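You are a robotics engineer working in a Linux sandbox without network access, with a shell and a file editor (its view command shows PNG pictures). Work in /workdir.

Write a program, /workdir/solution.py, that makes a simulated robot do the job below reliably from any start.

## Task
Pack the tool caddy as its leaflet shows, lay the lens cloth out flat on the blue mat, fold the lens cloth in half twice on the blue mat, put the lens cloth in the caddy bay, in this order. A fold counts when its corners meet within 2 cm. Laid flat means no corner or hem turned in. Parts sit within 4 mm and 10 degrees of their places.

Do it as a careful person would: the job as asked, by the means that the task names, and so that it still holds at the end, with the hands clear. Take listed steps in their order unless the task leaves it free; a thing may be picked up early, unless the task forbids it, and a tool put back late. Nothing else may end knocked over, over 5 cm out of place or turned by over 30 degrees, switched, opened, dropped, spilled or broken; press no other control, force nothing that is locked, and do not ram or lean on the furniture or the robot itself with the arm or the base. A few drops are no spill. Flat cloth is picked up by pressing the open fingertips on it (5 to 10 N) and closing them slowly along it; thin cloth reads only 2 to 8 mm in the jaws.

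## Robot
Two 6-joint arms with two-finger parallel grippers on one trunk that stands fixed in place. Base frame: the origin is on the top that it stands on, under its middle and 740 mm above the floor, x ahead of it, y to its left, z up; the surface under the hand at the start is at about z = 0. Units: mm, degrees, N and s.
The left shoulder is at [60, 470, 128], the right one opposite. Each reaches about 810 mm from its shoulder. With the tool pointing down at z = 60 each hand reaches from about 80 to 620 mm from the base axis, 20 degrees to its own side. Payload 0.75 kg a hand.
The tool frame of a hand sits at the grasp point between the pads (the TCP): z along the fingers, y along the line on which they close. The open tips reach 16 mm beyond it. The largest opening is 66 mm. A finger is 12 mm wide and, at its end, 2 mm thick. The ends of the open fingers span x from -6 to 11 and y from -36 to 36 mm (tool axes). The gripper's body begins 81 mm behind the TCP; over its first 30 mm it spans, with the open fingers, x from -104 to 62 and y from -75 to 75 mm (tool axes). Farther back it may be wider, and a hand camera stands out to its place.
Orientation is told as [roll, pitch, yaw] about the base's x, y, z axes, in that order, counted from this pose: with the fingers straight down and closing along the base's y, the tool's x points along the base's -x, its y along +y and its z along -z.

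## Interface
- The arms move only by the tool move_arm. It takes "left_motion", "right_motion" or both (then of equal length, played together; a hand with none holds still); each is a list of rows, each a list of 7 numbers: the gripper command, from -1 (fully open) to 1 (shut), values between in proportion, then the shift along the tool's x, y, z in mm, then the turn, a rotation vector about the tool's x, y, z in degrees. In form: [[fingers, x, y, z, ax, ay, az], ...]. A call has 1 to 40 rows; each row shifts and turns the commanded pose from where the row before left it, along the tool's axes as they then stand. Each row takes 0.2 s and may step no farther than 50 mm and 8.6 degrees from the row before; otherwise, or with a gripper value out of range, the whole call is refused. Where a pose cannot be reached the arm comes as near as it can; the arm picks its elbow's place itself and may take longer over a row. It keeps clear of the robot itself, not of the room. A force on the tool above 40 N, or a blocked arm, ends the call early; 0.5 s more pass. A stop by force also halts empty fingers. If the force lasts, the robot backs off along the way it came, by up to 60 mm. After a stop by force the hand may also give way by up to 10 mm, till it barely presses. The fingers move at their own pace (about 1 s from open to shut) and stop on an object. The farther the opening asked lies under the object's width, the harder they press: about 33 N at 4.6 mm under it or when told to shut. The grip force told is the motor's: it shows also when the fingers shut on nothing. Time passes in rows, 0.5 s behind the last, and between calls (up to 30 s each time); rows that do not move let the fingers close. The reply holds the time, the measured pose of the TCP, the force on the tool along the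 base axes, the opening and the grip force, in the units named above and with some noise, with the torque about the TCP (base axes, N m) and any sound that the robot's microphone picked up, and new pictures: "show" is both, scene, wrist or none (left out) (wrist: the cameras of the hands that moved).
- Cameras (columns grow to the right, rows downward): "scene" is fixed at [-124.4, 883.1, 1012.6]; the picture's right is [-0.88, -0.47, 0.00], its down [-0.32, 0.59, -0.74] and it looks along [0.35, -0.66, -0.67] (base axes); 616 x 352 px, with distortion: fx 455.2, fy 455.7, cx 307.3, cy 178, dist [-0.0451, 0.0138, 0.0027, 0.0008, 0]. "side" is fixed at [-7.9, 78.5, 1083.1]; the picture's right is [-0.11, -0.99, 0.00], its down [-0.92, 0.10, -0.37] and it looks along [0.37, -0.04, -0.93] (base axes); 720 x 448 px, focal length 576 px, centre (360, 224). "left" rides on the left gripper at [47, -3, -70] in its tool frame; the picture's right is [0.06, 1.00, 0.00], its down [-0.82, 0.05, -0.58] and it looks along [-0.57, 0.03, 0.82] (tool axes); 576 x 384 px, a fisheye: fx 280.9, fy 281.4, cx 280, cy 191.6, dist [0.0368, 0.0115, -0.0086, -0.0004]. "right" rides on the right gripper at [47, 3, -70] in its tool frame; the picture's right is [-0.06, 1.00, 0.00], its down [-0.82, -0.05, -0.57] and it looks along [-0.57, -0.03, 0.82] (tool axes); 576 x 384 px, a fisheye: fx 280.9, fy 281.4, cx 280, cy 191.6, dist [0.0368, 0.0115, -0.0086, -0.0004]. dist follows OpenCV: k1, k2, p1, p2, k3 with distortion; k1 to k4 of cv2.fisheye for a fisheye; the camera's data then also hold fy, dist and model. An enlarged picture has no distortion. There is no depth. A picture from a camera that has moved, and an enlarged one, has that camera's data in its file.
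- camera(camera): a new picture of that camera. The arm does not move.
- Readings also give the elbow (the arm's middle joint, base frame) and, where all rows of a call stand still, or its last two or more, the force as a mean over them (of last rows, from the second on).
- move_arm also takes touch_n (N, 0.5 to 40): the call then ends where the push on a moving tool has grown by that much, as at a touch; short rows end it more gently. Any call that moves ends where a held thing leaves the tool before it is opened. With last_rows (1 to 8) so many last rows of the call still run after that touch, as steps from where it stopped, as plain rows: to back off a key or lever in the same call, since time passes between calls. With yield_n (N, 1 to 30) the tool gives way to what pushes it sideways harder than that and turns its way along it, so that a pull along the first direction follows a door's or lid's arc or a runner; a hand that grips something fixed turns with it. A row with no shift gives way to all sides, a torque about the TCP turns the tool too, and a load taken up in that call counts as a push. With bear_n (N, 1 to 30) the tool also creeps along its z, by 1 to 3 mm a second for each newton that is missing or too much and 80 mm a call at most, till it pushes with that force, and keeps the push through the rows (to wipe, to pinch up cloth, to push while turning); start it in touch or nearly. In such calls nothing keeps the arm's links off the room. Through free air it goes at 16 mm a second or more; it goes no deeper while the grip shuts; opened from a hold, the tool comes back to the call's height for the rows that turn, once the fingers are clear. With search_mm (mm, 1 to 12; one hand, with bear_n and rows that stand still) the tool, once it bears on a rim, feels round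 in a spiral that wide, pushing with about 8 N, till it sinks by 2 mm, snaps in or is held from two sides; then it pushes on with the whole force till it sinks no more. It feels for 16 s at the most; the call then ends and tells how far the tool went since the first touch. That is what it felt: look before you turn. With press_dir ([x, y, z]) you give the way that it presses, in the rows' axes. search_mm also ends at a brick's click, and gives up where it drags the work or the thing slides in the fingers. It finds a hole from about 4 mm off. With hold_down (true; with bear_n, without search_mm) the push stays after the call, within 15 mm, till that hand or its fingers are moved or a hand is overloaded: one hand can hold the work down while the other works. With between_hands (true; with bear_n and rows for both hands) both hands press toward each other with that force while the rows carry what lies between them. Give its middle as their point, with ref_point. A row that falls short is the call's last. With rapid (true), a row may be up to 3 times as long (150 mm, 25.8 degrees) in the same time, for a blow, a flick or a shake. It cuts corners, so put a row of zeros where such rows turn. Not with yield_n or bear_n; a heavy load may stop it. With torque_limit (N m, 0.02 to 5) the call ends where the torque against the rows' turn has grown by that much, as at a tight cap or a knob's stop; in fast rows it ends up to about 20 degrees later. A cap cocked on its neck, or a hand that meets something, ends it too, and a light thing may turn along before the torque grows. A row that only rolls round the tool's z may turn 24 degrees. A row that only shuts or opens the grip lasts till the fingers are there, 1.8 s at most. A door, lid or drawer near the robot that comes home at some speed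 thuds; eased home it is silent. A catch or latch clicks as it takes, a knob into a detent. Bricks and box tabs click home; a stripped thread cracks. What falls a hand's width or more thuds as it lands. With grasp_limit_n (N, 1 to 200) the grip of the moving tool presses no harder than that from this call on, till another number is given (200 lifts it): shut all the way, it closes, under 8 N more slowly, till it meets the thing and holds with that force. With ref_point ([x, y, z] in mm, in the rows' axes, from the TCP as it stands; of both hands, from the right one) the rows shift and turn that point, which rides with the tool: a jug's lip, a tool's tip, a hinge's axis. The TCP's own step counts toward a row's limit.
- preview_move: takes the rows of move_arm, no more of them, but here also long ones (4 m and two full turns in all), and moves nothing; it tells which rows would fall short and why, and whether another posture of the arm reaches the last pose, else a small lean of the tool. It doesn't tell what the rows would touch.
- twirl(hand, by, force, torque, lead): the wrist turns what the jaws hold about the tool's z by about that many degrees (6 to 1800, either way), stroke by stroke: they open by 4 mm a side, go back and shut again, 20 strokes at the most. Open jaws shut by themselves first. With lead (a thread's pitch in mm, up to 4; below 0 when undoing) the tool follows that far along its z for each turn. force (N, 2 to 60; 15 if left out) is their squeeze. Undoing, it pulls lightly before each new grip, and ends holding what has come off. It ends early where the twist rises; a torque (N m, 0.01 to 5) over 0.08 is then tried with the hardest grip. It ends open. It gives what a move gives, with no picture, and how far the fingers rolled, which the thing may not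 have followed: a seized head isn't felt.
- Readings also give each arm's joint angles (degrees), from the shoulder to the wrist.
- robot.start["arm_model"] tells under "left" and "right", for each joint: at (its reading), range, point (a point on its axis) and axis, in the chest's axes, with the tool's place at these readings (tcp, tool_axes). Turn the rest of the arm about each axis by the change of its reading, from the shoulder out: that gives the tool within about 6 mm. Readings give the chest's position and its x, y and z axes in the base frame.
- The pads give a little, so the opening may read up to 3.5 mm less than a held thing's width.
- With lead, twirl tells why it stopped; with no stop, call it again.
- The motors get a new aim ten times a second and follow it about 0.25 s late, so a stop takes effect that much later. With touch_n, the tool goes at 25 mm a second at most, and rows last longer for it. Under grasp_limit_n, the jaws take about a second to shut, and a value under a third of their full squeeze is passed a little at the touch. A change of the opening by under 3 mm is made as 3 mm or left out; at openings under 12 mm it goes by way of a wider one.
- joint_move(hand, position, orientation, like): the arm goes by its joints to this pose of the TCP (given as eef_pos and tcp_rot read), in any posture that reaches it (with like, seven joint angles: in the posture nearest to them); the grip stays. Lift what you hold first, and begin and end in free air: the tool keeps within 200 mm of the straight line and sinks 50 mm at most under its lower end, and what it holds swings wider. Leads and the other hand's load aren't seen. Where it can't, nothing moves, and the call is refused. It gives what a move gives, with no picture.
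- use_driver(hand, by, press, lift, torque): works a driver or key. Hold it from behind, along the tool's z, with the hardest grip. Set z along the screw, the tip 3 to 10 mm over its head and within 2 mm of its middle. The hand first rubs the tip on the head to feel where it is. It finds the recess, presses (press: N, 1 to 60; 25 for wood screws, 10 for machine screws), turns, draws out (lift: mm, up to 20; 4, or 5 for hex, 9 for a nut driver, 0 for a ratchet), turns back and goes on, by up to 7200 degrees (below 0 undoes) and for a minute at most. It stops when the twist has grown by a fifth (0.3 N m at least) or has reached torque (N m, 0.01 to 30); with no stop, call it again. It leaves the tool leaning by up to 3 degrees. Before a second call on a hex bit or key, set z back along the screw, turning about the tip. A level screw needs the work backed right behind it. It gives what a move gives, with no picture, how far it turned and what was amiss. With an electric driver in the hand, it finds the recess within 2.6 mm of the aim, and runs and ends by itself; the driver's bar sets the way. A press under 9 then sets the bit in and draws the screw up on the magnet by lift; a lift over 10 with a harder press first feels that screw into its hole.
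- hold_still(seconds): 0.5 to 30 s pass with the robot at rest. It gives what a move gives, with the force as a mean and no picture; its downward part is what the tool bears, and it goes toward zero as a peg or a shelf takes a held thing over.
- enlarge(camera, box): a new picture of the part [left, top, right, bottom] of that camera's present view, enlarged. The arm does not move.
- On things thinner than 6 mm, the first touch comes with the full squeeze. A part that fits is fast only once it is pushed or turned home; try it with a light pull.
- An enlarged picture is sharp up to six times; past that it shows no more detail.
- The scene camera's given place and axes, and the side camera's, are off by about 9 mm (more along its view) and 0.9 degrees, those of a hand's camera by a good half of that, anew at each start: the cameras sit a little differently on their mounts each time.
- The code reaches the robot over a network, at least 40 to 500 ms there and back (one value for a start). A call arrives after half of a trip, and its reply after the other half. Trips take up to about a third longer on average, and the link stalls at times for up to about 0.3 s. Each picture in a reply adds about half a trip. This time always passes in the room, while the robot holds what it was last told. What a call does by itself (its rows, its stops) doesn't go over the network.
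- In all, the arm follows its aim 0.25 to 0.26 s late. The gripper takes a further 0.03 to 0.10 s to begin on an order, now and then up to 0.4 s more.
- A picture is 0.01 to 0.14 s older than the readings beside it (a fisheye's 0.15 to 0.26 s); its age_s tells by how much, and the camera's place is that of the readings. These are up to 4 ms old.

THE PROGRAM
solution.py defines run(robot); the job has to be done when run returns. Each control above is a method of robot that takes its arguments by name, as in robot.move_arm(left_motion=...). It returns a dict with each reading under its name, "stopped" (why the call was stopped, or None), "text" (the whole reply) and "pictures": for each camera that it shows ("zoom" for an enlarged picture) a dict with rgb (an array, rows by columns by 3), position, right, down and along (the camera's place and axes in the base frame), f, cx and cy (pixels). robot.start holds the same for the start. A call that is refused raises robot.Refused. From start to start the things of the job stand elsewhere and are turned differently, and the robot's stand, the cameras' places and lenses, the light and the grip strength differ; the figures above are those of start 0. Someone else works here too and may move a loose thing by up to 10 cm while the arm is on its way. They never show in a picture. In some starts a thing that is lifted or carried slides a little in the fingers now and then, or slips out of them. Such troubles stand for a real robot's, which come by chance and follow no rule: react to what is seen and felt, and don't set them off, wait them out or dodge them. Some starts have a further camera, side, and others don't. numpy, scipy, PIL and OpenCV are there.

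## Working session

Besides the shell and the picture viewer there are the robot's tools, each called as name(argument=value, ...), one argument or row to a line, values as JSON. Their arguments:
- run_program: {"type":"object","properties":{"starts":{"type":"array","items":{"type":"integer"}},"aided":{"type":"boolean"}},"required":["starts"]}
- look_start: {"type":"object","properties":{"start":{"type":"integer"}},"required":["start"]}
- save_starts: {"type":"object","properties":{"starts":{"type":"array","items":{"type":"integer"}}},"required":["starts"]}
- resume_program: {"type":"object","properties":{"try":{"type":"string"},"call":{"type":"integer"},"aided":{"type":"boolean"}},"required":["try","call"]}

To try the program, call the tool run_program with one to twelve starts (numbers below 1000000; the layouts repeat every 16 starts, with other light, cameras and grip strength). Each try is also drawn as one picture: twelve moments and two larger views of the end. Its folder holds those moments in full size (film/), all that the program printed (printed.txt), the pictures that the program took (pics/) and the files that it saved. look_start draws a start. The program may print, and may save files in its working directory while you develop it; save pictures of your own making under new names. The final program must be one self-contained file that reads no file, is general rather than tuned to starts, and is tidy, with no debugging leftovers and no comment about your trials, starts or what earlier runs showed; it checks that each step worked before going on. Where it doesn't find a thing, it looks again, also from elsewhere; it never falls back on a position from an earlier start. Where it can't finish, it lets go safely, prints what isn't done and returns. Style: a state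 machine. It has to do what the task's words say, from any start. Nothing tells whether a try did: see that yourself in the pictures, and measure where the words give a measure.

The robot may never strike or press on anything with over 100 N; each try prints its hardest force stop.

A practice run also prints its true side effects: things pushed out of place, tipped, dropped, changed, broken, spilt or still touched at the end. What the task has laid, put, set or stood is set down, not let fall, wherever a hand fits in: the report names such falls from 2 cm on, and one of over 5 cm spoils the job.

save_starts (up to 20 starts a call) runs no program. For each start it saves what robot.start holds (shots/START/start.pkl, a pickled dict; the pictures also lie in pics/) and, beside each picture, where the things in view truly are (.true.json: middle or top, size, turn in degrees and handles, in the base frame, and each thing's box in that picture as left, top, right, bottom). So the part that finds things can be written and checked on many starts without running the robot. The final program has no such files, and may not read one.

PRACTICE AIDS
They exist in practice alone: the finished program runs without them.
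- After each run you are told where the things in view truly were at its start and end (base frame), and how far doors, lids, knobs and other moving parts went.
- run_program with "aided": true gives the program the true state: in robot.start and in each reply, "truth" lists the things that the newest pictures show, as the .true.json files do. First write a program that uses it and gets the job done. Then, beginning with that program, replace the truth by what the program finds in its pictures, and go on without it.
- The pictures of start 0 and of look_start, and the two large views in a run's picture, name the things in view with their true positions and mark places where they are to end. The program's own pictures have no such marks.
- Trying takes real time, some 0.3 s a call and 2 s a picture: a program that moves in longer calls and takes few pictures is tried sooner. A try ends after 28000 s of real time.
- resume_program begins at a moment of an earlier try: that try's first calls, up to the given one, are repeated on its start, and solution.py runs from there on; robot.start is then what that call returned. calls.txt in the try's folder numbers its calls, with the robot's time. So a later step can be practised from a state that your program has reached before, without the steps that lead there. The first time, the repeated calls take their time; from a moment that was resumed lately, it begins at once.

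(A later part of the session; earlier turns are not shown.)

run_program(
  starts=[56,57,58,59,60,61,62,63,64,65,66,67],
  aided=true,
)

```text
start 56: the program ran to its end; ended at 1067 s after 354 calls; force stops 1, the hardest at 44 N; side effects: none; picture: runs/039_start56/film.png
truly, at the start (base frame, mm): solder pump middle [470.0, -367.0, 11.0], turned 78.0 degrees; tip pack middle [584.0, -387.0, 17.0], turned -149.0 degrees; pocket multimeter middle [124.0, -284.0, 15.0], turned 83.0 degrees; meter battery middle [560.0, -307.0, 24.0], turned -111.0 degrees; meter battery middle [500.0, -496.0, 24.0], turned 76.0 degrees; flux bottle middle [313.0, -312.0, 39.0], turned 57.0 degrees; solder spool middle [238.0, -386.0, 15.0], turned 105.0 degrees; tip cleaner middle [534.0, -448.0, 14.0], turned 95.0 degrees; wire spool middle [319.0, -378.0, 17.0], turned -98.0 degrees; wire spool middle [373.0, -300.0, 17.0], turned -118.0 degrees; lens cloth middle [325.0, -490.0, 11.0], its own corners [[203.0, -441.0, 1.0], [212.0, -553.0, 1.0], [451.0, -521.0, 1.0], [439.0, -443.0, 1.0]], 42% lying open; blue mat top [370.0, 140.0, 2.0], turned -90.0 degrees; caddy bay top [482.0, -140.0, 7.0], turned -90.0 degrees; brown mailer right back ear middle [401.0, 502.0, 2.0], turned to 0.0 degrees (shut 90.0, open 0.0); brown mailer right wall top middle [320.0, 460.0, 2.0], turned to 0.0 degrees (shut 90.0, open 0.0); brown mailer right outer wall middle [320.0, 493.0, 2.0], turned to -0.0 degrees (shut 90.0, open 0.0)
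truly, at the end (base frame, mm): solder pump middle [239.0, -117.0, 23.0], turned -90.0 degrees; tip pack middle [240.0, -218.0, 29.0], turned -90.0 degrees; pocket multimeter middle [294.0, -87.0, 27.0], turned -90.0 degrees; meter battery middle [293.0, -150.0, 36.0], turned -90.0 degrees; meter battery middle [294.0, -182.0, 36.0], turned 90.0 degrees; flux bottle middle [294.0, -220.0, 51.0], turned 67.0 degrees; solder spool middle [362.0, -66.0, 27.0], turned 135.0 degrees; tip cleaner middle [361.0, -120.0, 26.0], turned 146.0 degrees; wire spool middle [362.0, -170.0, 29.0], turned -88.0 degrees; wire spool middle [363.0, -216.0, 29.0], turned -108.0 degrees; lens cloth middle [507.0, -90.0, 13.0], its own corners [[564.0, -39.0, 8.0], [555.0, -43.0, 28.0], [562.0, -38.0, 27.0], [566.0, -47.0, 17.0]], 23% lying open; blue mat top [370.0, 140.0, 2.0], turned -90.0 degrees; caddy bay top [482.0, -140.0, 7.0], turned -90.0 degrees; brown mailer right inner wall middle [320.0, 428.0, 2.0], turned to 0.0 degrees (shut 90.0, open 0.0); brown mailer right wall top middle [320.0, 460.0, 2.0], turned to 0.0 degrees (shut 90.0, open 0.0); brown mailer right outer wall middle [320.0, 493.0, 2.0], turned to -0.0 degrees (shut 90.0, open 0.0)
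truly, parts that move: brown mailer right back ear turns from 90 (shut) to 0 (open) degrees: 0 at the start, 0 to 0 on the way, 0 at the end; brown mailer right wall top turns from 90 (shut) to 0 (open) degrees: 0 at the start, 0 to 0 on the way, 0 at the end; brown mailer right outer wall turns from 90 (shut) to 0 (open) degrees: -0 at the start, -0 to -0 on the way, -0 at the end; brown mailer right inner wall turns from 90 (shut) to 0 (open) degrees: 0 at the start, 0 to 0 on the way, 0 at the end
{'fold twice': 2} 1066

start 57: the program ran to its end; ended at 787 s after 208 calls; force stops 0; side effects: none; picture: runs/039_start57/film.png
truly, at the start (base frame, mm): solder pump middle [666.0, -552.0, 11.0], turned -173.0 degrees; tip pack middle [323.0, -399.0, 17.0], turned -56.0 degrees; pocket multimeter middle [221.0, -340.0, 15.0], turned -83.0 degrees; meter battery middle [703.0, -411.0, 24.0], turned 19.0 degrees; meter battery middle [469.0, -289.0, 24.0], turned 171.0 degrees; flux bottle middle [572.0, -417.0, 39.0], turned 147.0 degrees; solder spool middle [321.0, -322.0, 15.0], turned -98.0 degrees; tip cleaner middle [405.0, -302.0, 14.0], turned 167.0 degrees; wire spool middle [474.0, -343.0, 17.0], turned 62.0 degrees; wire spool middle [107.0, -250.0, 17.0], turned 90.0 degrees; lens cloth middle [342.0, -510.0, 11.0], its own corners [[214.0, -480.0, 1.0], [240.0, -589.0, 1.0], [471.0, -519.0, 1.0], [447.0, -444.0, 1.0]], 42% lying open; blue mat top [370.0, 140.0, 2.0], turned -90.0 degrees; caddy bay top [482.0, -140.0, 7.0], turned -90.0 degrees; brown mailer right back ear middle [401.0, 502.0, 2.0], turned to 0.0 degrees (shut 90.0, open 0.0); brown mailer right wall top middle [320.0, 460.0, 2.0], turned to 0.0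 degrees (shut 90.0, open 0.0); brown mailer right outer wall middle [320.0, 493.0, 2.0], turned to -0.0 degrees (shut 90.0, open 0.0)
truly, at the end (base frame, mm): solder pump middle [666.0, -552.0, 11.0], turned -173.0 degrees; tip pack middle [323.0, -399.0, 17.0], turned -56.0 degrees; pocket multimeter middle [221.0, -340.0, 15.0], turned -83.0 degrees; meter battery middle [757.0, -468.0, 13.0], turned 43.0 degrees; meter battery middle [294.0, -182.0, 36.0], turned -90.0 degrees; flux bottle middle [294.0, -219.0, 51.0], turned -163.0 degrees; solder spool middle [363.0, -65.0, 27.0], turned -88.0 degrees; tip cleaner middle [361.0, -120.0, 26.0], turned -164.0 degrees; wire spool middle [362.0, -168.0, 29.0], turned 52.0 degrees; wire spool middle [363.0, -217.0, 29.0], turned 60.0 degrees; lens cloth middle [342.0, -510.0, 11.0], its own corners [[214.0, -480.0, 1.0], [240.0, -589.0, 1.0], [471.0, -519.0, 1.0], [447.0, -444.0, 1.0]], 42% lying open; blue mat top [370.0, 140.0, 2.0], turned -90.0 degrees; caddy bay top [482.0, -140.0, 7.0], turned -90.0 degrees; brown mailer right inner wall middle [320.0, 428.0, 2.0], turned to 0.0 degrees (shut 90.0, open 0.0); brown mailer right wall top middle [320.0, 460.0, 2.0], turned to 0.0 degrees (shut 90.0, open 0.0); brown mailer right outer wall middle [320.0, 493.0, 2.0], turned to -0.0 degrees (shut 90.0, open 0.0)
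truly, parts that move: brown mailer right back ear turns from 90 (shut) to 0 (open) degrees: 0 at the start, 0 to 0 on the way, 0 at the end; brown mailer right wall top turns from 90 (shut) to 0 (open) degrees: 0 at the start, 0 to 0 on the way, 0 at the end; brown mailer right outer wall turns from 90 (shut) to 0 (open) degrees: -0 at the start, -0 to -0 on the way, -0 at the end; brown mailer right inner wall turns from 90 (shut) to 0 (open) degrees: 0 at the start, 0 to 0 on the way, 0 at the end
FAILED the left battery could not be packed
FAILED the cloth's hem is out of reach
{'survey': 6, 'left battery': 9} 787

start 58: the program ran to its end; ended at 838 s after 262 calls; force stops 0; side effects: none; picture: runs/039_start58/film.png
truly, at the start (base frame, mm): solder pump middle [454.0, -391.0, 11.0], turned -110.0 degrees; tip pack middle [677.0, -612.0, 17.0], turned -11.0 degrees; pocket multimeter middle [246.0, -396.0, 15.0], turned -95.0 degrees; meter battery middle [545.0, -490.0, 24.0], turned -90.0 degrees; meter battery middle [504.0, -570.0, 24.0], turned 35.0 degrees; flux bottle middle [529.0, -356.0, 39.0], turned 111.0 degrees; solder spool middle [171.0, -322.0, 15.0], turned -121.0 degrees; tip cleaner middle [320.0, -366.0, 14.0], turned -164.0 degrees; wire spool middle [383.0, -432.0, 17.0], turned -123.0 degrees; wire spool middle [643.0, -500.0, 17.0], turned -51.0 degrees; lens cloth middle [322.0, -588.0, 11.0], its own corners [[198.0, -543.0, 1.0], [212.0, -655.0, 1.0], [449.0, -612.0, 1.0], [433.0, -534.0, 1.0]], 42% lying open; blue mat top [370.0, 90.0, 2.0], turned -90.0 degrees; caddy bay top [482.0, -190.0, 7.0], turned -90.0 degrees; brown mailer right back ear middle [401.0, 452.0, 2.0], turned to 0.0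 degrees (shut 90.0, open 0.0); brown mailer right outer wall middle [320.0, 443.0, 2.0], turned to -0.0 degrees (shut 90.0, open 0.0); brown mailer right lid wing middle [485.0, 462.0, 2.0], turned to 0.0 degrees (shut 90.0, open 0.0)
truly, at the end (base frame, mm): solder pump middle [454.0, -391.0, 11.0], turned -110.0 degrees; tip pack middle [677.0, -612.0, 17.0], turned -11.0 degrees; pocket multimeter middle [246.0, -396.0, 15.0], turned -95.0 degrees; meter battery middle [294.0, -234.0, 37.0], turned -90.0 degrees; meter battery middle [295.0, -210.0, 40.0], turned 90.0 degrees; flux bottle middle [294.0, -269.0, 51.0], turned 141.0 degrees; solder spool middle [363.0, -115.0, 27.0], turned -132.0 degrees; tip cleaner middle [361.0, -169.0, 26.0], turned -134.0 degrees; wire spool middle [362.0, -218.0, 29.0], turned -73.0 degrees; wire spool middle [362.0, -266.0, 29.0], turned -22.0 degrees; lens cloth middle [322.0, -588.0, 11.0], its own corners [[198.0, -543.0, 1.0], [212.0, -655.0, 1.0], [449.0, -612.0, 1.0], [433.0, -534.0, 1.0]], 42% lying open; blue mat top [370.0, 90.0, 2.0], turned -90.0 degrees; caddy bay top [482.0, -190.0, 7.0], turned -90.0 degrees; brown mailer right outer wall middle [320.0, 443.0, 2.0], turned to -0.0 degrees (shut 90.0, open 0.0); brown mailer right wall top middle [320.0, 410.0, 2.0], turned to 0.0 degrees (shut 90.0, open 0.0); brown mailer right inner wall middle [320.0, 378.0, 2.0], turned to 0.0 degrees (shut 90.0, open 0.0)
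truly, parts that move: brown mailer right back ear turns from 90 (shut) to 0 (open) degrees: 0 at the start, 0 to 0 on the way, 0 at the end; brown mailer right outer wall turns from 90 (shut) to 0 (open) degrees: -0 at the start, -0 to -0 on the way, -0 at the end; brown mailer right lid wing turns from 90 (shut) to 0 (open) degrees: 0 at the start, 0 to 0 on the way, 0 at the end; brown mailer right wall top turns from 90 (shut) to 0 (open) degrees: 0 at the start, 0 to 0 on the way, 0 at the end; brown mailer right inner wall turns from 90 (shut) to 0 (open) degrees: 0 at the start, 0 to 0 on the way, 0 at the end
FAILED a part for the caddy cannot be found
FAILED the cloth's hem is out of reach
{'survey': 9, 'left battery*': 3} 838

start 59: the program ran to its end; ended at 1064 s after 365 calls; force stops 0; side effects: none; picture: runs/039_start59/film.png
truly, at the start (base frame, mm): solder pump middle [515.0, -421.0, 11.0], turned -103.0 degrees; tip pack middle [507.0, -288.0, 17.0], turned 39.0 degrees; pocket multimeter middle [235.0, -405.0, 15.0], turned -176.0 degrees; meter battery middle [461.0, -546.0, 24.0], turned 19.0 degrees; meter battery middle [436.0, -306.0, 24.0], turned -179.0 degrees; flux bottle middle [627.0, -496.0, 39.0], turned 161.0 degrees; solder spool middle [362.0, -303.0, 15.0], turned 58.0 degrees; tip cleaner middle [427.0, -408.0, 14.0], turned -114.0 degrees; wire spool middle [698.0, -419.0, 17.0], turned 56.0 degrees; wire spool middle [146.0, -327.0, 17.0], turned 158.0 degrees; lens cloth middle [325.0, -490.0, 11.0], its own corners [[203.0, -441.0, 1.0], [212.0, -554.0, 1.0], [451.0, -521.0, 1.0], [439.0, -444.0, 1.0]], 42% lying open; blue mat top [370.0, 140.0, 2.0], turned -90.0 degrees; caddy bay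 top [482.0, -140.0, 7.0], turned -90.0 degrees; brown mailer right back ear middle [402.0, 501.0, 2.0], turned to 0.0 degrees (shut 90.0, open 0.0); brown mailer right wall top middle [320.0, 460.0, 2.0], turned to 0.0 degrees (shut 90.0, open 0.0); brown mailer right outer wall middle [320.0, 492.0, 2.0], turned to -0.0 degrees (shut 90.0, open 0.0)
truly, at the end (base frame, mm): solder pump middle [238.0, -117.0, 23.0], turned -90.0 degrees; tip pack middle [240.0, -216.0, 29.0], turned 90.0 degrees; pocket multimeter middle [294.0, -89.0, 27.0], turned -90.0 degrees; meter battery middle [293.0, -181.0, 36.0], turned 91.0 degrees; meter battery middle [294.0, -149.0, 36.0], turned -89.0 degrees; flux bottle middle [295.0, -218.0, 51.0], turned -150.0 degrees; solder spool middle [361.0, -66.0, 27.0], turned 87.0 degrees; tip cleaner middle [361.0, -120.0, 26.0], turned -91.0 degrees; wire spool middle [363.0, -168.0, 29.0], turned 105.0 degrees; wire spool middle [362.0, -217.0, 29.0], turned 148.0 degrees; lens cloth middle [508.0, -95.0, 13.0], its own corners [[558.0, -39.0, 19.0], [558.0, -55.0, 28.0], [565.0, -43.0, 8.0], [558.0, -39.0, 24.0]], 24% lying open; blue mat top [370.0, 140.0, 2.0], turned -90.0 degrees; caddy bay top [482.0, -140.0, 7.0], turned -90.0 degrees; brown mailer right inner wall middle [320.0, 428.0, 2.0], turned to 0.0 degrees (shut 90.0, open 0.0); brown mailer right wall top middle [320.0, 460.0, 2.0], turned to 0.0 degrees (shut 90.0, open 0.0); brown mailer right outer wall middle [320.0, 492.0, 2.0], turned to -0.0 degrees (shut 90.0, open 0.0)
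truly, parts that move: brown mailer right back ear turns from 90 (shut) to 0 (open) degrees: 0 at the start, 0 to 0 on the way, 0 at the end; brown mailer right wall top turns from 90 (shut) to 0 (open) degrees: 0 at the start, 0 to 0 on the way, 0 at the end; brown mailer right outer wall turns from 90 (shut) to 0 (open) degrees: -0 at the start, -0 to -0 on the way, -0 at the end; brown mailer right inner wall turns from 90 (shut) to 0 (open) degrees: 0 at the start, 0 to 0 on the way, 0 at the end
{'survey': 2, 'solder pump': 2} 1063

start 60: the program ran to its end; ended at 1297 s after 394 calls; force stops 0; side effects: none; picture: runs/039_start60/film.png
truly, at the start (base frame, mm): solder pump middle [542.0, -578.0, 11.0], turned 16.0 degrees; tip pack middle [547.0, -420.0, 17.0], turned 83.0 degrees; pocket multimeter middle [87.0, -278.0, 15.0], turned 59.0 degrees; meter battery middle [470.0, -421.0, 24.0], turned -86.0 degrees; meter battery middle [501.0, -354.0, 24.0], turned 104.0 degrees; flux bottle middle [258.0, -342.0, 39.0], turned -131.0 degrees; solder spool middle [408.0, -321.0, 15.0], turned 68.0 degrees; tip cleaner middle [233.0, -406.0, 14.0], turned -5.0 degrees; wire spool middle [524.0, -304.0, 17.0], turned 17.0 degrees; wire spool middle [327.0, -391.0, 17.0], turned -122.0 degrees; lens cloth middle [300.0, -511.0, 12.0], its own corners [[175.0, -471.0, 1.0], [192.0, -582.0, 1.0], [428.0, -531.0, 1.0], [410.0, -453.0, 1.0]], 42% lying open; blue mat top [370.0, 140.0, 2.0], turned -90.0 degrees; caddy bay top [482.0, -140.0, 7.0], turned -90.0 degrees; brown mailer right back ear middle [401.0, 502.0, 2.0], turned to 0.0 degrees (shut 90.0, open 0.0); brown mailer right wall top middle [320.0, 460.0, 2.0], turned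 to 0.0 degrees (shut 90.0, open 0.0); brown mailer right outer wall middle [320.0, 493.0, 2.0], turned to -0.0 degrees (shut 90.0, open 0.0)
truly, at the end (base frame, mm): solder pump middle [542.0, -578.0, 11.0], turned 16.0 degrees; tip pack middle [547.0, -420.0, 17.0], turned 83.0 degrees; pocket multimeter middle [87.0, -278.0, 15.0], turned 59.0 degrees; meter battery middle [294.0, -181.0, 36.0], turned -87.0 degrees; meter battery middle [288.0, -149.0, 33.0], turned -163.0 degrees; flux bottle middle [294.0, -220.0, 51.0], turned -122.0 degrees; solder spool middle [362.0, -66.0, 27.0], turned 97.0 degrees; tip cleaner middle [362.0, -118.0, 26.0], turned 26.0 degrees; wire spool middle [362.0, -167.0, 34.0], turned 34.0 degrees; wire spool middle [362.0, -218.0, 29.0], turned -93.0 degrees; lens cloth middle [330.0, 50.0, 8.0], its own corners [[218.0, 113.0, 4.0], [440.0, 48.0, 3.0], [407.0, 97.0, 15.0], [221.0, 111.0, 15.0]], 40% lying open; blue mat top [370.0, 140.0, 2.0], turned -90.0 degrees; caddy bay top [482.0, -140.0, 7.0], turned -90.0 degrees; tool caddy middle [392.0, -140.0, 14.0], turned -90.0 degrees; clock leaflet middle [638.0, 100.0, 713.0], turned -90.0 degrees; diode box middle [380.0, 345.0, 11.0], turned -86.0 degrees
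truly, parts that move: brown mailer right back ear turns from 90 (shut) to 0 (open) degrees: 0 at the start, 0 to 0 on the way, 0 at the end; brown mailer right wall top turns from 90 (shut) to 0 (open) degrees: 0 at the start, 0 to 0 on the way, 0 at the end; brown mailer right outer wall turns from 90 (shut) to 0 (open) degrees: -0 at the start, -0 to -0 on the way, -0 at the end; brown mailer right inner wall turns from 90 (shut) to 0 (open) degrees: 0 at the start, 0 to 0 on the way, 0 at the end
FAILED a part for the caddy cannot be found
FAILED the cloth could not be folded a second time
{'survey': 9, 'fold twice': 5} 1297

start 61: the program ran to its end; ended at 1302 s after 435 calls; force stops 0; side effects: none; picture: runs/039_start61/film.png
truly, at the start (base frame, mm): solder pump middle [306.0, -391.0, 11.0], turned -167.0 degrees; tip pack middle [590.0, -460.0, 17.0], turned 45.0 degrees; pocket multimeter middle [135.0, -301.0, 15.0], turned -106.0 degrees; meter battery middle [492.0, -474.0, 24.0], turned -98.0 degrees; meter battery middle [478.0, -556.0, 24.0], turned 100.0 degrees; flux bottle middle [468.0, -330.0, 39.0], turned -45.0 degrees; solder spool middle [303.0, -312.0, 15.0], turned -129.0 degrees; tip cleaner middle [470.0, -399.0, 14.0], turned -158.0 degrees; wire spool middle [542.0, -550.0, 17.0], turned 160.0 degrees; wire spool middle [397.0, -316.0, 17.0], turned 171.0 degrees; lens cloth middle [301.0, -526.0, 11.0], its own corners [[181.0, -471.0, 1.0], [185.0, -584.0, 1.0], [426.0, -559.0, 1.0], [417.0, -483.0, 1.0]], 42% lying open; blue mat top [370.0, 140.0, 2.0], turned -90.0 degrees; caddy bay top [482.0, -140.0, 7.0], turned -90.0 degrees; brown mailer right back ear middle [402.0, 501.0, 2.0], turned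 to 0.0 degrees (shut 90.0, open 0.0); brown mailer right wall top middle [320.0, 460.0, 2.0], turned to 0.0 degrees (shut 90.0, open 0.0); brown mailer right outer wall middle [320.0, 492.0, 2.0], turned to -0.0 degrees (shut 90.0, open 0.0)
truly, at the end (base frame, mm): solder pump middle [240.0, -89.0, 30.0], turned -91.0 degrees; tip pack middle [239.0, -216.0, 29.0], turned 90.0 degrees; pocket multimeter middle [293.0, -88.0, 27.0], turned -90.0 degrees; meter battery middle [294.0, -180.0, 36.0], turned -90.0 degrees; meter battery middle [293.0, -151.0, 36.0], turned -90.0 degrees; flux bottle middle [295.0, -218.0, 51.0], turned -15.0 degrees; solder spool middle [361.0, -66.0, 27.0], turned -99.0 degrees; tip cleaner middle [361.0, -120.0, 26.0], turned -108.0 degrees; wire spool middle [362.0, -169.0, 29.0], turned -150.0 degrees; wire spool middle [361.0, -218.0, 29.0], turned -179.0 degrees; lens cloth middle [512.0, -92.0, 14.0], its own corners [[566.0, -41.0, 9.0], [558.0, -53.0, 34.0], [566.0, -38.0, 31.0], [566.0, -40.0, 18.0]], 23% lying open; blue mat top [370.0, 140.0, 2.0], turned -90.0 degrees; caddy bay top [482.0, -140.0, 7.0], turned -90.0 degrees; brown mailer right inner wall middle [320.0, 428.0, 2.0], turned to 0.0 degrees (shut 90.0, open 0.0); relay box middle [270.0, 345.0, 11.0], turned -90.0 degrees; brown mailer right outer wall middle [320.0, 492.0, 2.0], turned to -0.0 degrees (shut 90.0, open 0.0)
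truly, parts that move: brown mailer right back ear turns from 90 (shut) to 0 (open) degrees: 0 at the start, 0 to 0 on the way, 0 at the end; brown mailer right wall top turns from 90 (shut) to 0 (open) degrees: 0 at the start, 0 to 0 on the way, 0 at the end; brown mailer right outer wall turns from 90 (shut) to 0 (open) degrees: -0 at the start, -0 to -0 on the way, -0 at the end; brown mailer right inner wall turns from 90 (shut) to 0 (open) degrees: 0 at the start, 0 to 0 on the way, 0 at the end; brown mailer right front ear turns from 90 (shut) to 0 (open) degrees: -0 at the start, -0 to -0 on the way, -0 at the end
FAILED the solder pump does not go into its pocket
{'solder pump*': 7} 1301

start 62: the program ran to its end; ended at 932 s after 318 calls; force stops 1, the hardest at 46 N; side effects: none; picture: runs/039_start62/film.png
truly, at the start (base frame, mm): solder pump middle [496.0, -361.0, 11.0], turned -86.0 degrees; tip pack middle [363.0, -299.0, 17.0], turned 78.0 degrees; pocket multimeter middle [131.0, -189.0, 15.0], turned -59.0 degrees; meter battery middle [634.0, -432.0, 24.0], turned -82.0 degrees; meter battery middle [579.0, -488.0, 24.0], turned -126.0 degrees; flux bottle middle [416.0, -305.0, 39.0], turned 49.0 degrees; solder spool middle [164.0, -296.0, 15.0], turned -92.0 degrees; tip cleaner middle [393.0, -405.0, 14.0], turned -141.0 degrees; wire spool middle [554.0, -356.0, 17.0], turned -2.0 degrees; wire spool middle [642.0, -568.0, 17.0], turned 12.0 degrees; lens cloth middle [302.0, -527.0, 11.0], its own corners [[187.0, -462.0, 1.0], [182.0, -575.0, 1.0], [423.0, -572.0, 1.0], [421.0, -494.0, 1.0]], 42% lying open; blue mat top [370.0, 140.0, 2.0], turned -90.0 degrees; caddy bay top [482.0, -140.0, 7.0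], turned -90.0 degrees; brown mailer right back ear middle [401.0, 502.0, 2.0], turned to 0.0 degrees (shut 90.0, open 0.0); brown mailer right wall top middle [320.0, 460.0, 2.0], turned to 0.0 degrees (shut 90.0, open 0.0); brown mailer right outer wall middle [320.0, 493.0, 2.0], turned to -0.0 degrees (shut 90.0, open 0.0)
truly, at the end (base frame, mm): solder pump middle [238.0, -118.0, 23.0], turned -90.0 degrees; tip pack middle [239.0, -217.0, 29.0], turned 90.0 degrees; pocket multimeter middle [293.0, -89.0, 27.0], turned -90.0 degrees; meter battery middle [294.0, -182.0, 36.0], turned 90.0 degrees; meter battery middle [294.0, -150.0, 36.0], turned -89.0 degrees; flux bottle middle [294.0, -219.0, 51.0], turned 79.0 degrees; solder spool middle [362.0, -65.0, 27.0], turned -103.0 degrees; tip cleaner middle [363.0, -118.0, 26.0], turned -110.0 degrees; wire spool middle [362.0, -168.0, 29.0], turned 67.0 degrees; wire spool middle [362.0, -217.0, 29.0], turned 63.0 degrees; lens cloth middle [507.0, -95.0, 13.0], its own corners [[564.0, -41.0, 8.0], [558.0, -49.0, 27.0], [564.0, -51.0, 27.0], [563.0, -43.0, 15.0]], 23% lying open; blue mat top [370.0, 140.0, 2.0], turned -90.0 degrees; caddy bay top [482.0, -140.0, 7.0], turned -90.0 degrees; brown mailer right inner wall middle [320.0, 428.0, 2.0], turned to 0.0 degrees (shut 90.0, open 0.0); brown mailer right wall top middle [320.0, 460.0, 2.0], turned to 0.0 degrees (shut 90.0, open 0.0); brown mailer right outer wall middle [320.0, 493.0, 2.0], turned to -0.0 degrees (shut 90.0, open 0.0)
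truly, parts that move: brown mailer right back ear turns from 90 (shut) to 0 (open) degrees: 0 at the start, 0 to 0 on the way, 0 at the end; brown mailer right wall top turns from 90 (shut) to 0 (open) degrees: 0 at the start, 0 to 0 on the way, 0 at the end; brown mailer right outer wall turns from 90 (shut) to 0 (open) degrees: -0 at the start, -0 to -0 on the way, -0 at the end; brown mailer right inner wall turns from 90 (shut) to 0 (open) degrees: 0 at the start, 0 to 0 on the way, 0 at the end
{} 932

start 63: the program ran to its end; ended at 341 s after 127 calls; force stops 0; side effects: none; picture: runs/039_start63/film.png
truly, at the start (base frame, mm): solder pump middle [483.0, -425.0, 11.0], turned 87.0 degrees; tip pack middle [420.0, -367.0, 17.0], turned -88.0 degrees; pocket multimeter middle [269.0, -393.0, 15.0], turned 170.0 degrees; meter battery middle [558.0, -426.0, 24.0], turned 104.0 degrees; meter battery middle [578.0, -537.0, 24.0], turned 144.0 degrees; flux bottle middle [309.0, -314.0, 39.0], turned 110.0 degrees; solder spool middle [180.0, -410.0, 15.0], turned -86.0 degrees; tip cleaner middle [43.0, -196.0, 14.0], turned -36.0 degrees; wire spool middle [431.0, -304.0, 17.0], turned -90.0 degrees; wire spool middle [355.0, -380.0, 17.0], turned -19.0 degrees; lens cloth middle [325.0, -490.0, 11.0], its own corners [[203.0, -441.0, 1.0], [212.0, -554.0, 1.0], [451.0, -521.0, 1.0], [439.0, -444.0, 1.0]], 42% lying open; blue mat top [370.0, 140.0, 2.0], turned -90.0 degrees; caddy bay top [482.0, -140.0, 7.0], turned -90.0 degrees; tool caddy middle [392.0, -140.0, 14.0], turned -90.0 degrees; relay box middle [270.0, 345.0, 11.0], turned -90.0 degrees; diode box middle [380.0, 345.0, 11.0], turned -86.0 degrees
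truly, at the end (base frame, mm): solder pump middle [483.0, -425.0, 11.0], turned 87.0 degrees; tip pack middle [420.0, -367.0, 17.0], turned -88.0 degrees; pocket multimeter middle [269.0, -393.0, 15.0], turned 170.0 degrees; meter battery middle [558.0, -426.0, 24.0], turned 104.0 degrees; meter battery middle [578.0, -537.0, 24.0], turned 144.0 degrees; flux bottle middle [309.0, -314.0, 39.0], turned 110.0 degrees; solder spool middle [363.0, -64.0, 33.0], turned -53.0 degrees; tip cleaner middle [363.0, -118.0, 26.0], turned -85.0 degrees; wire spool middle [362.0, -169.0, 29.0], turned -60.0 degrees; wire spool middle [362.0, -217.0, 29.0], turned 11.0 degrees; lens cloth middle [325.0, -490.0, 11.0], its own corners [[203.0, -441.0, 1.0], [212.0, -554.0, 1.0], [451.0, -521.0, 1.0], [439.0, -444.0, 1.0]], 42% lying open; blue mat top [370.0, 140.0, 2.0], turned -90.0 degrees; caddy bay top [482.0, -140.0, 7.0], turned -90.0 degrees; brown mailer right inner wall middle [320.0, 428.0, 2.0], turned to 0.0 degrees (shut 90.0, open 0.0); brown mailer right wall top middle [320.0, 460.0, 2.0], turned to 0.0 degrees (shut 90.0, open 0.0); brown mailer right outer wall middle [320.0, 492.0, 2.0], turned to -0.0 degrees (shut 90.0, open 0.0)
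truly, parts that move: brown mailer right inner wall turns from 90 (shut) to 0 (open) degrees: 0 at the start, 0 to 0 on the way, 0 at the end; brown mailer right wall top turns from 90 (shut) to 0 (open) degrees: 0 at the start, 0 to 0 on the way, 0 at the end; brown mailer right outer wall turns from 90 (shut) to 0 (open) degrees: -0 at the start, -0 to -0 on the way, -0 at the end
FAILED the solder spool does not go into its pocket
FAILED the cloth's hem is out of reach
{'solder spool*': 7} 340

start 64: the program ran to its end; ended at 1123 s after 384 calls; force stops 0; side effects: none; picture: runs/039_start64/film.png
truly, at the start (base frame, mm): solder pump middle [511.0, -397.0, 11.0], turned 91.0 degrees; tip pack middle [489.0, -263.0, 17.0], turned 170.0 degrees; pocket multimeter middle [224.0, -276.0, 15.0], turned -86.0 degrees; meter battery middle [436.0, -285.0, 24.0], turned -5.0 degrees; meter battery middle [322.0, -268.0, 24.0], turned 44.0 degrees; flux bottle middle [621.0, -467.0, 39.0], turned 178.0 degrees; solder spool middle [91.0, -232.0, 15.0], turned -4.0 degrees; tip cleaner middle [152.0, -346.0, 14.0], turned 83.0 degrees; wire spool middle [394.0, -521.0, 17.0], turned -64.0 degrees; wire spool middle [548.0, -254.0, 17.0], turned -142.0 degrees; lens cloth middle [325.0, -440.0, 11.0], its own corners [[203.0, -391.0, 1.0], [212.0, -503.0, 1.0], [451.0, -471.0, 1.0], [439.0, -393.0, 1.0]], 42% lying open; blue mat top [370.0, 190.0, 2.0], turned -90.0 degrees; caddy bay top [482.0, -90.0, 7.0], turned -90.0 degrees; diode box middle [380.0, 395.0, 11.0], turned -86.0 degrees; brown mailer right inner wall middle [320.0, 478.0, 2.0], turned to 0.0 degrees (shut 90.0, open 0.0); brown mailer right back ear middle [401.0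, 552.0, 2.0], turned to 0.0 degrees (shut 90.0, open 0.0)
truly, at the end (base frame, mm): solder pump middle [239.0, -68.0, 23.0], turned -90.0 degrees; tip pack middle [238.0, -168.0, 29.0], turned 90.0 degrees; pocket multimeter middle [294.0, -38.0, 27.0], turned -90.0 degrees; meter battery middle [293.0, -131.0, 36.0], turned 90.0 degrees; meter battery middle [293.0, -100.0, 36.0], turned 90.0 degrees; flux bottle middle [295.0, -168.0, 51.0], turned -132.0 degrees; solder spool middle [362.0, -15.0, 27.0], turned -35.0 degrees; tip cleaner middle [362.0, -70.0, 26.0], turned 74.0 degrees; wire spool middle [361.0, -120.0, 29.0], turned -13.0 degrees; wire spool middle [361.0, -168.0, 29.0], turned -133.0 degrees; lens cloth middle [336.0, 100.0, 7.0], its own corners [[220.0, 163.0, 7.0], [445.0, 95.0, 3.0], [437.0, 153.0, 3.0], [220.0, 162.0, 10.0]], 47% lying open; blue mat top [370.0, 190.0, 2.0], turned -90.0 degrees; caddy bay top [482.0, -90.0, 7.0], turned -90.0 degrees; tool caddy middle [392.0, -90.0, 14.0], turned -90.0 degrees; clock leaflet middle [638.0, 150.0, 713.0], turned -90.0 degrees; diode box middle [380.0, 395.0, 11.0], turned -86.0 degrees
truly, parts that move: brown mailer right inner wall turns from 90 (shut) to 0 (open) degrees: 0 at the start, 0 to 0 on the way, 0 at the end; brown mailer right back ear turns from 90 (shut) to 0 (open) degrees: 0 at the start, 0 to 0 on the way, 0 at the end
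FAILED the cloth could not be folded a second time
{'tip pack*': 2, 'fold twice': 5} 1122

start 65: the program ran to its end; ended at 928 s after 323 calls; force stops 1, the hardest at 49 N; side effects: none; picture: runs/039_start65/film.png
truly, at the start (base frame, mm): solder pump middle [423.0, -408.0, 11.0], turned -97.0 degrees; tip pack middle [538.0, -457.0, 17.0], turned 162.0 degrees; pocket multimeter middle [241.0, -380.0, 15.0], turned -46.0 degrees; meter battery middle [639.0, -443.0, 24.0], turned -21.0 degrees; meter battery middle [576.0, -504.0, 24.0], turned -34.0 degrees; flux bottle middle [545.0, -392.0, 39.0], turned -72.0 degrees; solder spool middle [342.0, -369.0, 15.0], turned 3.0 degrees; tip cleaner middle [347.0, -437.0, 14.0], turned 28.0 degrees; wire spool middle [484.0, -616.0, 17.0], turned 62.0 degrees; wire spool middle [668.0, -600.0, 17.0], turned -53.0 degrees; lens cloth middle [302.0, -583.0, 9.0], its own corners [[179.0, -535.0, 1.0], [191.0, -646.0, 1.0], [429.0, -610.0, 1.0], [415.0, -529.0, 1.0]], 42% lying open; blue mat top [370.0, 90.0, 2.0], turned -90.0 degrees; caddy bay top [482.0, -190.0, 7.0], turned -90.0 degrees; brown mailer right back ear middle [402.0, 451.0, 2.0], turned to 0.0 degrees (shut 90.0, open 0.0); brown mailer right outer wall middle [320.0, 442.0, 2.0], turned to -0.0 degrees (shut 90.0, open 0.0); brown mailer right lid wing middle [485.0, 462.0, 2.0], turned to 0.0 degrees (shut 90.0, open 0.0)
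truly, at the end (base frame, mm): solder pump middle [239.0, -167.0, 23.0], turned -90.0 degrees; tip pack middle [239.0, -267.0, 29.0], turned -90.0 degrees; pocket multimeter middle [294.0, -139.0, 27.0], turned -90.0 degrees; meter battery middle [294.0, -199.0, 36.0], turned -90.0 degrees; meter battery middle [295.0, -230.0, 36.0], turned 90.0 degrees; flux bottle middle [295.0, -268.0, 51.0], turned -22.0 degrees; solder spool middle [362.0, -115.0, 27.0], turned 33.0 degrees; tip cleaner middle [362.0, -170.0, 26.0], turned 58.0 degrees; wire spool middle [362.0, -220.0, 29.0], turned 132.0 degrees; wire spool middle [361.0, -268.0, 29.0], turned -2.0 degrees; lens cloth middle [326.0, 10.0, 8.0], its own corners [[209.0, 69.0, 6.0], [423.0, 49.0, 5.0], [429.0, 54.0, 7.0], [211.0, 64.0, 13.0]], 44% lying open; blue mat top [370.0, 90.0, 2.0], turned -90.0 degrees; caddy bay top [482.0, -190.0, 7.0], turned -90.0 degrees; tool caddy middle [392.0, -190.0, 14.0], turned -90.0 degrees; relay box middle [270.0, 295.0, 11.0], turned -90.0 degrees; diode box middle [380.0, 295.0, 11.0], turned -86.0 degrees
truly, parts that move: brown mailer right back ear turns from 90 (shut) to 0 (open) degrees: 0 at the start, 0 to 0 on the way, 0 at the end; brown mailer right outer wall turns from 90 (shut) to 0 (open) degrees: -0 at the start, -0 to -0 on the way, -0 at the end; brown mailer right lid wing turns from 90 (shut) to 0 (open) degrees: 0 at the start, 0 to 0 on the way, 0 at the end; brown mailer right wall top turns from 90 (shut) to 0 (open) degrees: 0 at the start, 0 to 0 on the way, 0 at the end; brown mailer right inner wall turns from 90 (shut) to 0 (open) degrees: 0 at the start, 0 to 0 on the way, 0 at the end
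FAILED the cloth could not be folded a second time
{'fold twice': 5} 927

start 66: the program ran to its end; ended at 1071 s after 347 calls; force stops 0; side effects: none; picture: runs/039_start66/film.png
truly, at the start (base frame, mm): solder pump middle [673.0, -513.0, 11.0], turned -151.0 degrees; tip pack middle [537.0, -615.0, 17.0], turned -52.0 degrees; pocket multimeter middle [336.0, -388.0, 15.0], turned -175.0 degrees; meter battery middle [278.0, -460.0, 24.0], turned -153.0 degrees; meter battery middle [532.0, -348.0, 24.0], turned -49.0 degrees; flux bottle middle [455.0, -381.0, 39.0], turned 19.0 degrees; solder spool middle [510.0, -482.0, 15.0], turned 141.0 degrees; tip cleaner middle [68.0, -244.0, 14.0], turned 169.0 degrees; wire spool middle [421.0, -461.0, 17.0], turned 30.0 degrees; wire spool middle [499.0, -559.0, 17.0], turned -15.0 degrees; lens cloth middle [309.0, -583.0, 11.0], its own corners [[191.0, -524.0, 1.0], [191.0, -637.0, 1.0], [432.0, -622.0, 1.0], [426.0, -541.0, 1.0]], 42% lying open; blue mat top [370.0, 90.0, 2.0], turned -90.0 degrees; caddy bay top [482.0, -190.0, 7.0], turned -90.0 degrees; tool caddy middle [392.0, -190.0, 14.0], turned -90.0 degrees; relay box middle [270.0, 295.0, 11.0], turned -90.0 degrees; diode box middle [380.0, 295.0, 11.0], turned -86.0 degrees
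truly, at the end (base frame, mm): solder pump middle [238.0, -167.0, 23.0], turned -90.0 degrees; tip pack middle [238.0, -267.0, 29.0], turned -90.0 degrees; pocket multimeter middle [294.0, -139.0, 27.0], turned -90.0 degrees; meter battery middle [293.0, -232.0, 36.0], turned -90.0 degrees; meter battery middle [294.0, -200.0, 36.0], turned -90.0 degrees; flux bottle middle [295.0, -269.0, 51.0], turned 49.0 degrees; solder spool middle [361.0, -116.0, 27.0], turned -164.0 degrees; tip cleaner middle [363.0, -168.0, 26.0], turned 119.0 degrees; wire spool middle [362.0, -219.0, 29.0], turned 80.0 degrees; wire spool middle [363.0, -266.0, 29.0], turned 35.0 degrees; lens cloth middle [510.0, -141.0, 13.0], its own corners [[565.0, -88.0, 8.0], [566.0, -105.0, 12.0], [565.0, -94.0, 25.0], [563.0, -89.0, 17.0]], 23% lying open; blue mat top [370.0, 90.0, 2.0], turned -90.0 degrees; caddy bay top [482.0, -190.0, 7.0], turned -90.0 degrees; caddy leaflet middle [691.0, -197.0, 133.0], turned -90.0 degrees; brown mailer right outer wall middle [320.0, 443.0, 2.0], turned to -0.0 degrees (shut 90.0, open 0.0); brown mailer right wall top middle [320.0, 410.0, 2.0], turned to 0.0 degrees (shut 90.0, open 0.0)
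truly, parts that move: brown mailer right outer wall turns from 90 (shut) to 0 (open) degrees: -0 at the start, -0 to -0 on the way, -0 at the end; brown mailer right wall top turns from 90 (shut) to 0 (open) degrees: 0 at the start, 0 to 0 on the way, 0 at the end; brown mailer right inner wall turns from 90 (shut) to 0 (open) degrees: 0 at the start, 0 to 0 on the way, 0 at the end; brown mailer right front ear turns from 90 (shut) to 0 (open) degrees: -0 at the start, -0 to -0 on the way, -0 at the end
{'survey': 2, 'solder spool': 2} 1070

start 67: the program ran to its end; ended at 1084 s after 406 calls; force stops 0; side effects: none; picture: runs/039_start67/film.png
truly, at the start (base frame, mm): solder pump middle [458.0, -351.0, 11.0], turned -91.0 degrees; tip pack middle [427.0, -565.0, 17.0], turned 172.0 degrees; pocket multimeter middle [121.0, -300.0, 15.0], turned -65.0 degrees; meter battery middle [501.0, -456.0, 24.0], turned 43.0 degrees; meter battery middle [531.0, -319.0, 24.0], turned -20.0 degrees; flux bottle middle [398.0, -382.0, 39.0], turned 126.0 degrees; solder spool middle [323.0, -344.0, 15.0], turned 113.0 degrees; tip cleaner middle [507.0, -389.0, 14.0], turned 89.0 degrees; wire spool middle [353.0, -282.0, 17.0], turned -88.0 degrees; wire spool middle [652.0, -392.0, 17.0], turned 71.0 degrees; lens cloth middle [330.0, -523.0, 12.0], its own corners [[204.0, -484.0, 1.0], [224.0, -597.0, 1.0], [458.0, -541.0, 1.0], [439.0, -465.0, 1.0]], 42% lying open; blue mat top [370.0, 140.0, 2.0], turned -90.0 degrees; caddy bay top [482.0, -140.0, 7.0], turned -90.0 degrees; brown mailer right back ear middle [402.0, 501.0, 2.0], turned to 0.0 degrees (shut 90.0, open 0.0); brown mailer right wall top middle [320.0, 460.0,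 2.0], turned to 0.0 degrees (shut 90.0, open 0.0); brown mailer right outer wall middle [320.0, 492.0, 2.0], turned to -0.0 degrees (shut 90.0, open 0.0)
truly, at the end (base frame, mm): solder pump middle [239.0, -118.0, 23.0], turned -90.0 degrees; tip pack middle [240.0, -217.0, 29.0], turned -90.0 degrees; pocket multimeter middle [293.0, -89.0, 27.0], turned -90.0 degrees; meter battery middle [294.0, -181.0, 36.0], turned 92.0 degrees; meter battery middle [295.0, -149.0, 36.0], turned 90.0 degrees; flux bottle middle [295.0, -218.0, 51.0], turned 158.0 degrees; solder spool middle [361.0, -66.0, 27.0], turned 122.0 degrees; tip cleaner middle [362.0, -118.0, 26.0], turned -141.0 degrees; wire spool middle [363.0, -169.0, 29.0], turned -77.0 degrees; wire spool middle [363.0, -217.0, 29.0], turned 121.0 degrees; lens cloth middle [337.0, 45.0, 8.0], its own corners [[225.0, 109.0, 5.0], [434.0, 24.0, 3.0], [412.0, 109.0, 3.0], [229.0, 108.0, 13.0]], 43% lying open; blue mat top [370.0, 140.0, 2.0], turned -90.0 degrees; caddy bay top [482.0, -140.0, 7.0], turned -90.0 degrees; tool caddy middle [392.0, -140.0, 14.0], turned -90.0 degrees; diode box middle [380.0, 345.0, 11.0], turned -86.0 degrees; clock leaflet middle [638.0, 100.0, 713.0], turned -90.0 degrees
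truly, parts that move: brown mailer right back ear turns from 90 (shut) to 0 (open) degrees: 0 at the start, 0 to 0 on the way, 0 at the end; brown mailer right wall top turns from 90 (shut) to 0 (open) degrees: 0 at the start, 0 to 0 on the way, 0 at the end; brown mailer right outer wall turns from 90 (shut) to 0 (open) degrees: -0 at the start, -0 to -0 on the way, -0 at the end; brown mailer right inner wall turns from 90 (shut) to 0 (open) degrees: 0 at the start, 0 to 0 on the way, 0 at the end
FAILED the cloth could not be folded a second time
{'solder spool': 3, 'left battery*': 3, 'fold twice': 5} 1084
```

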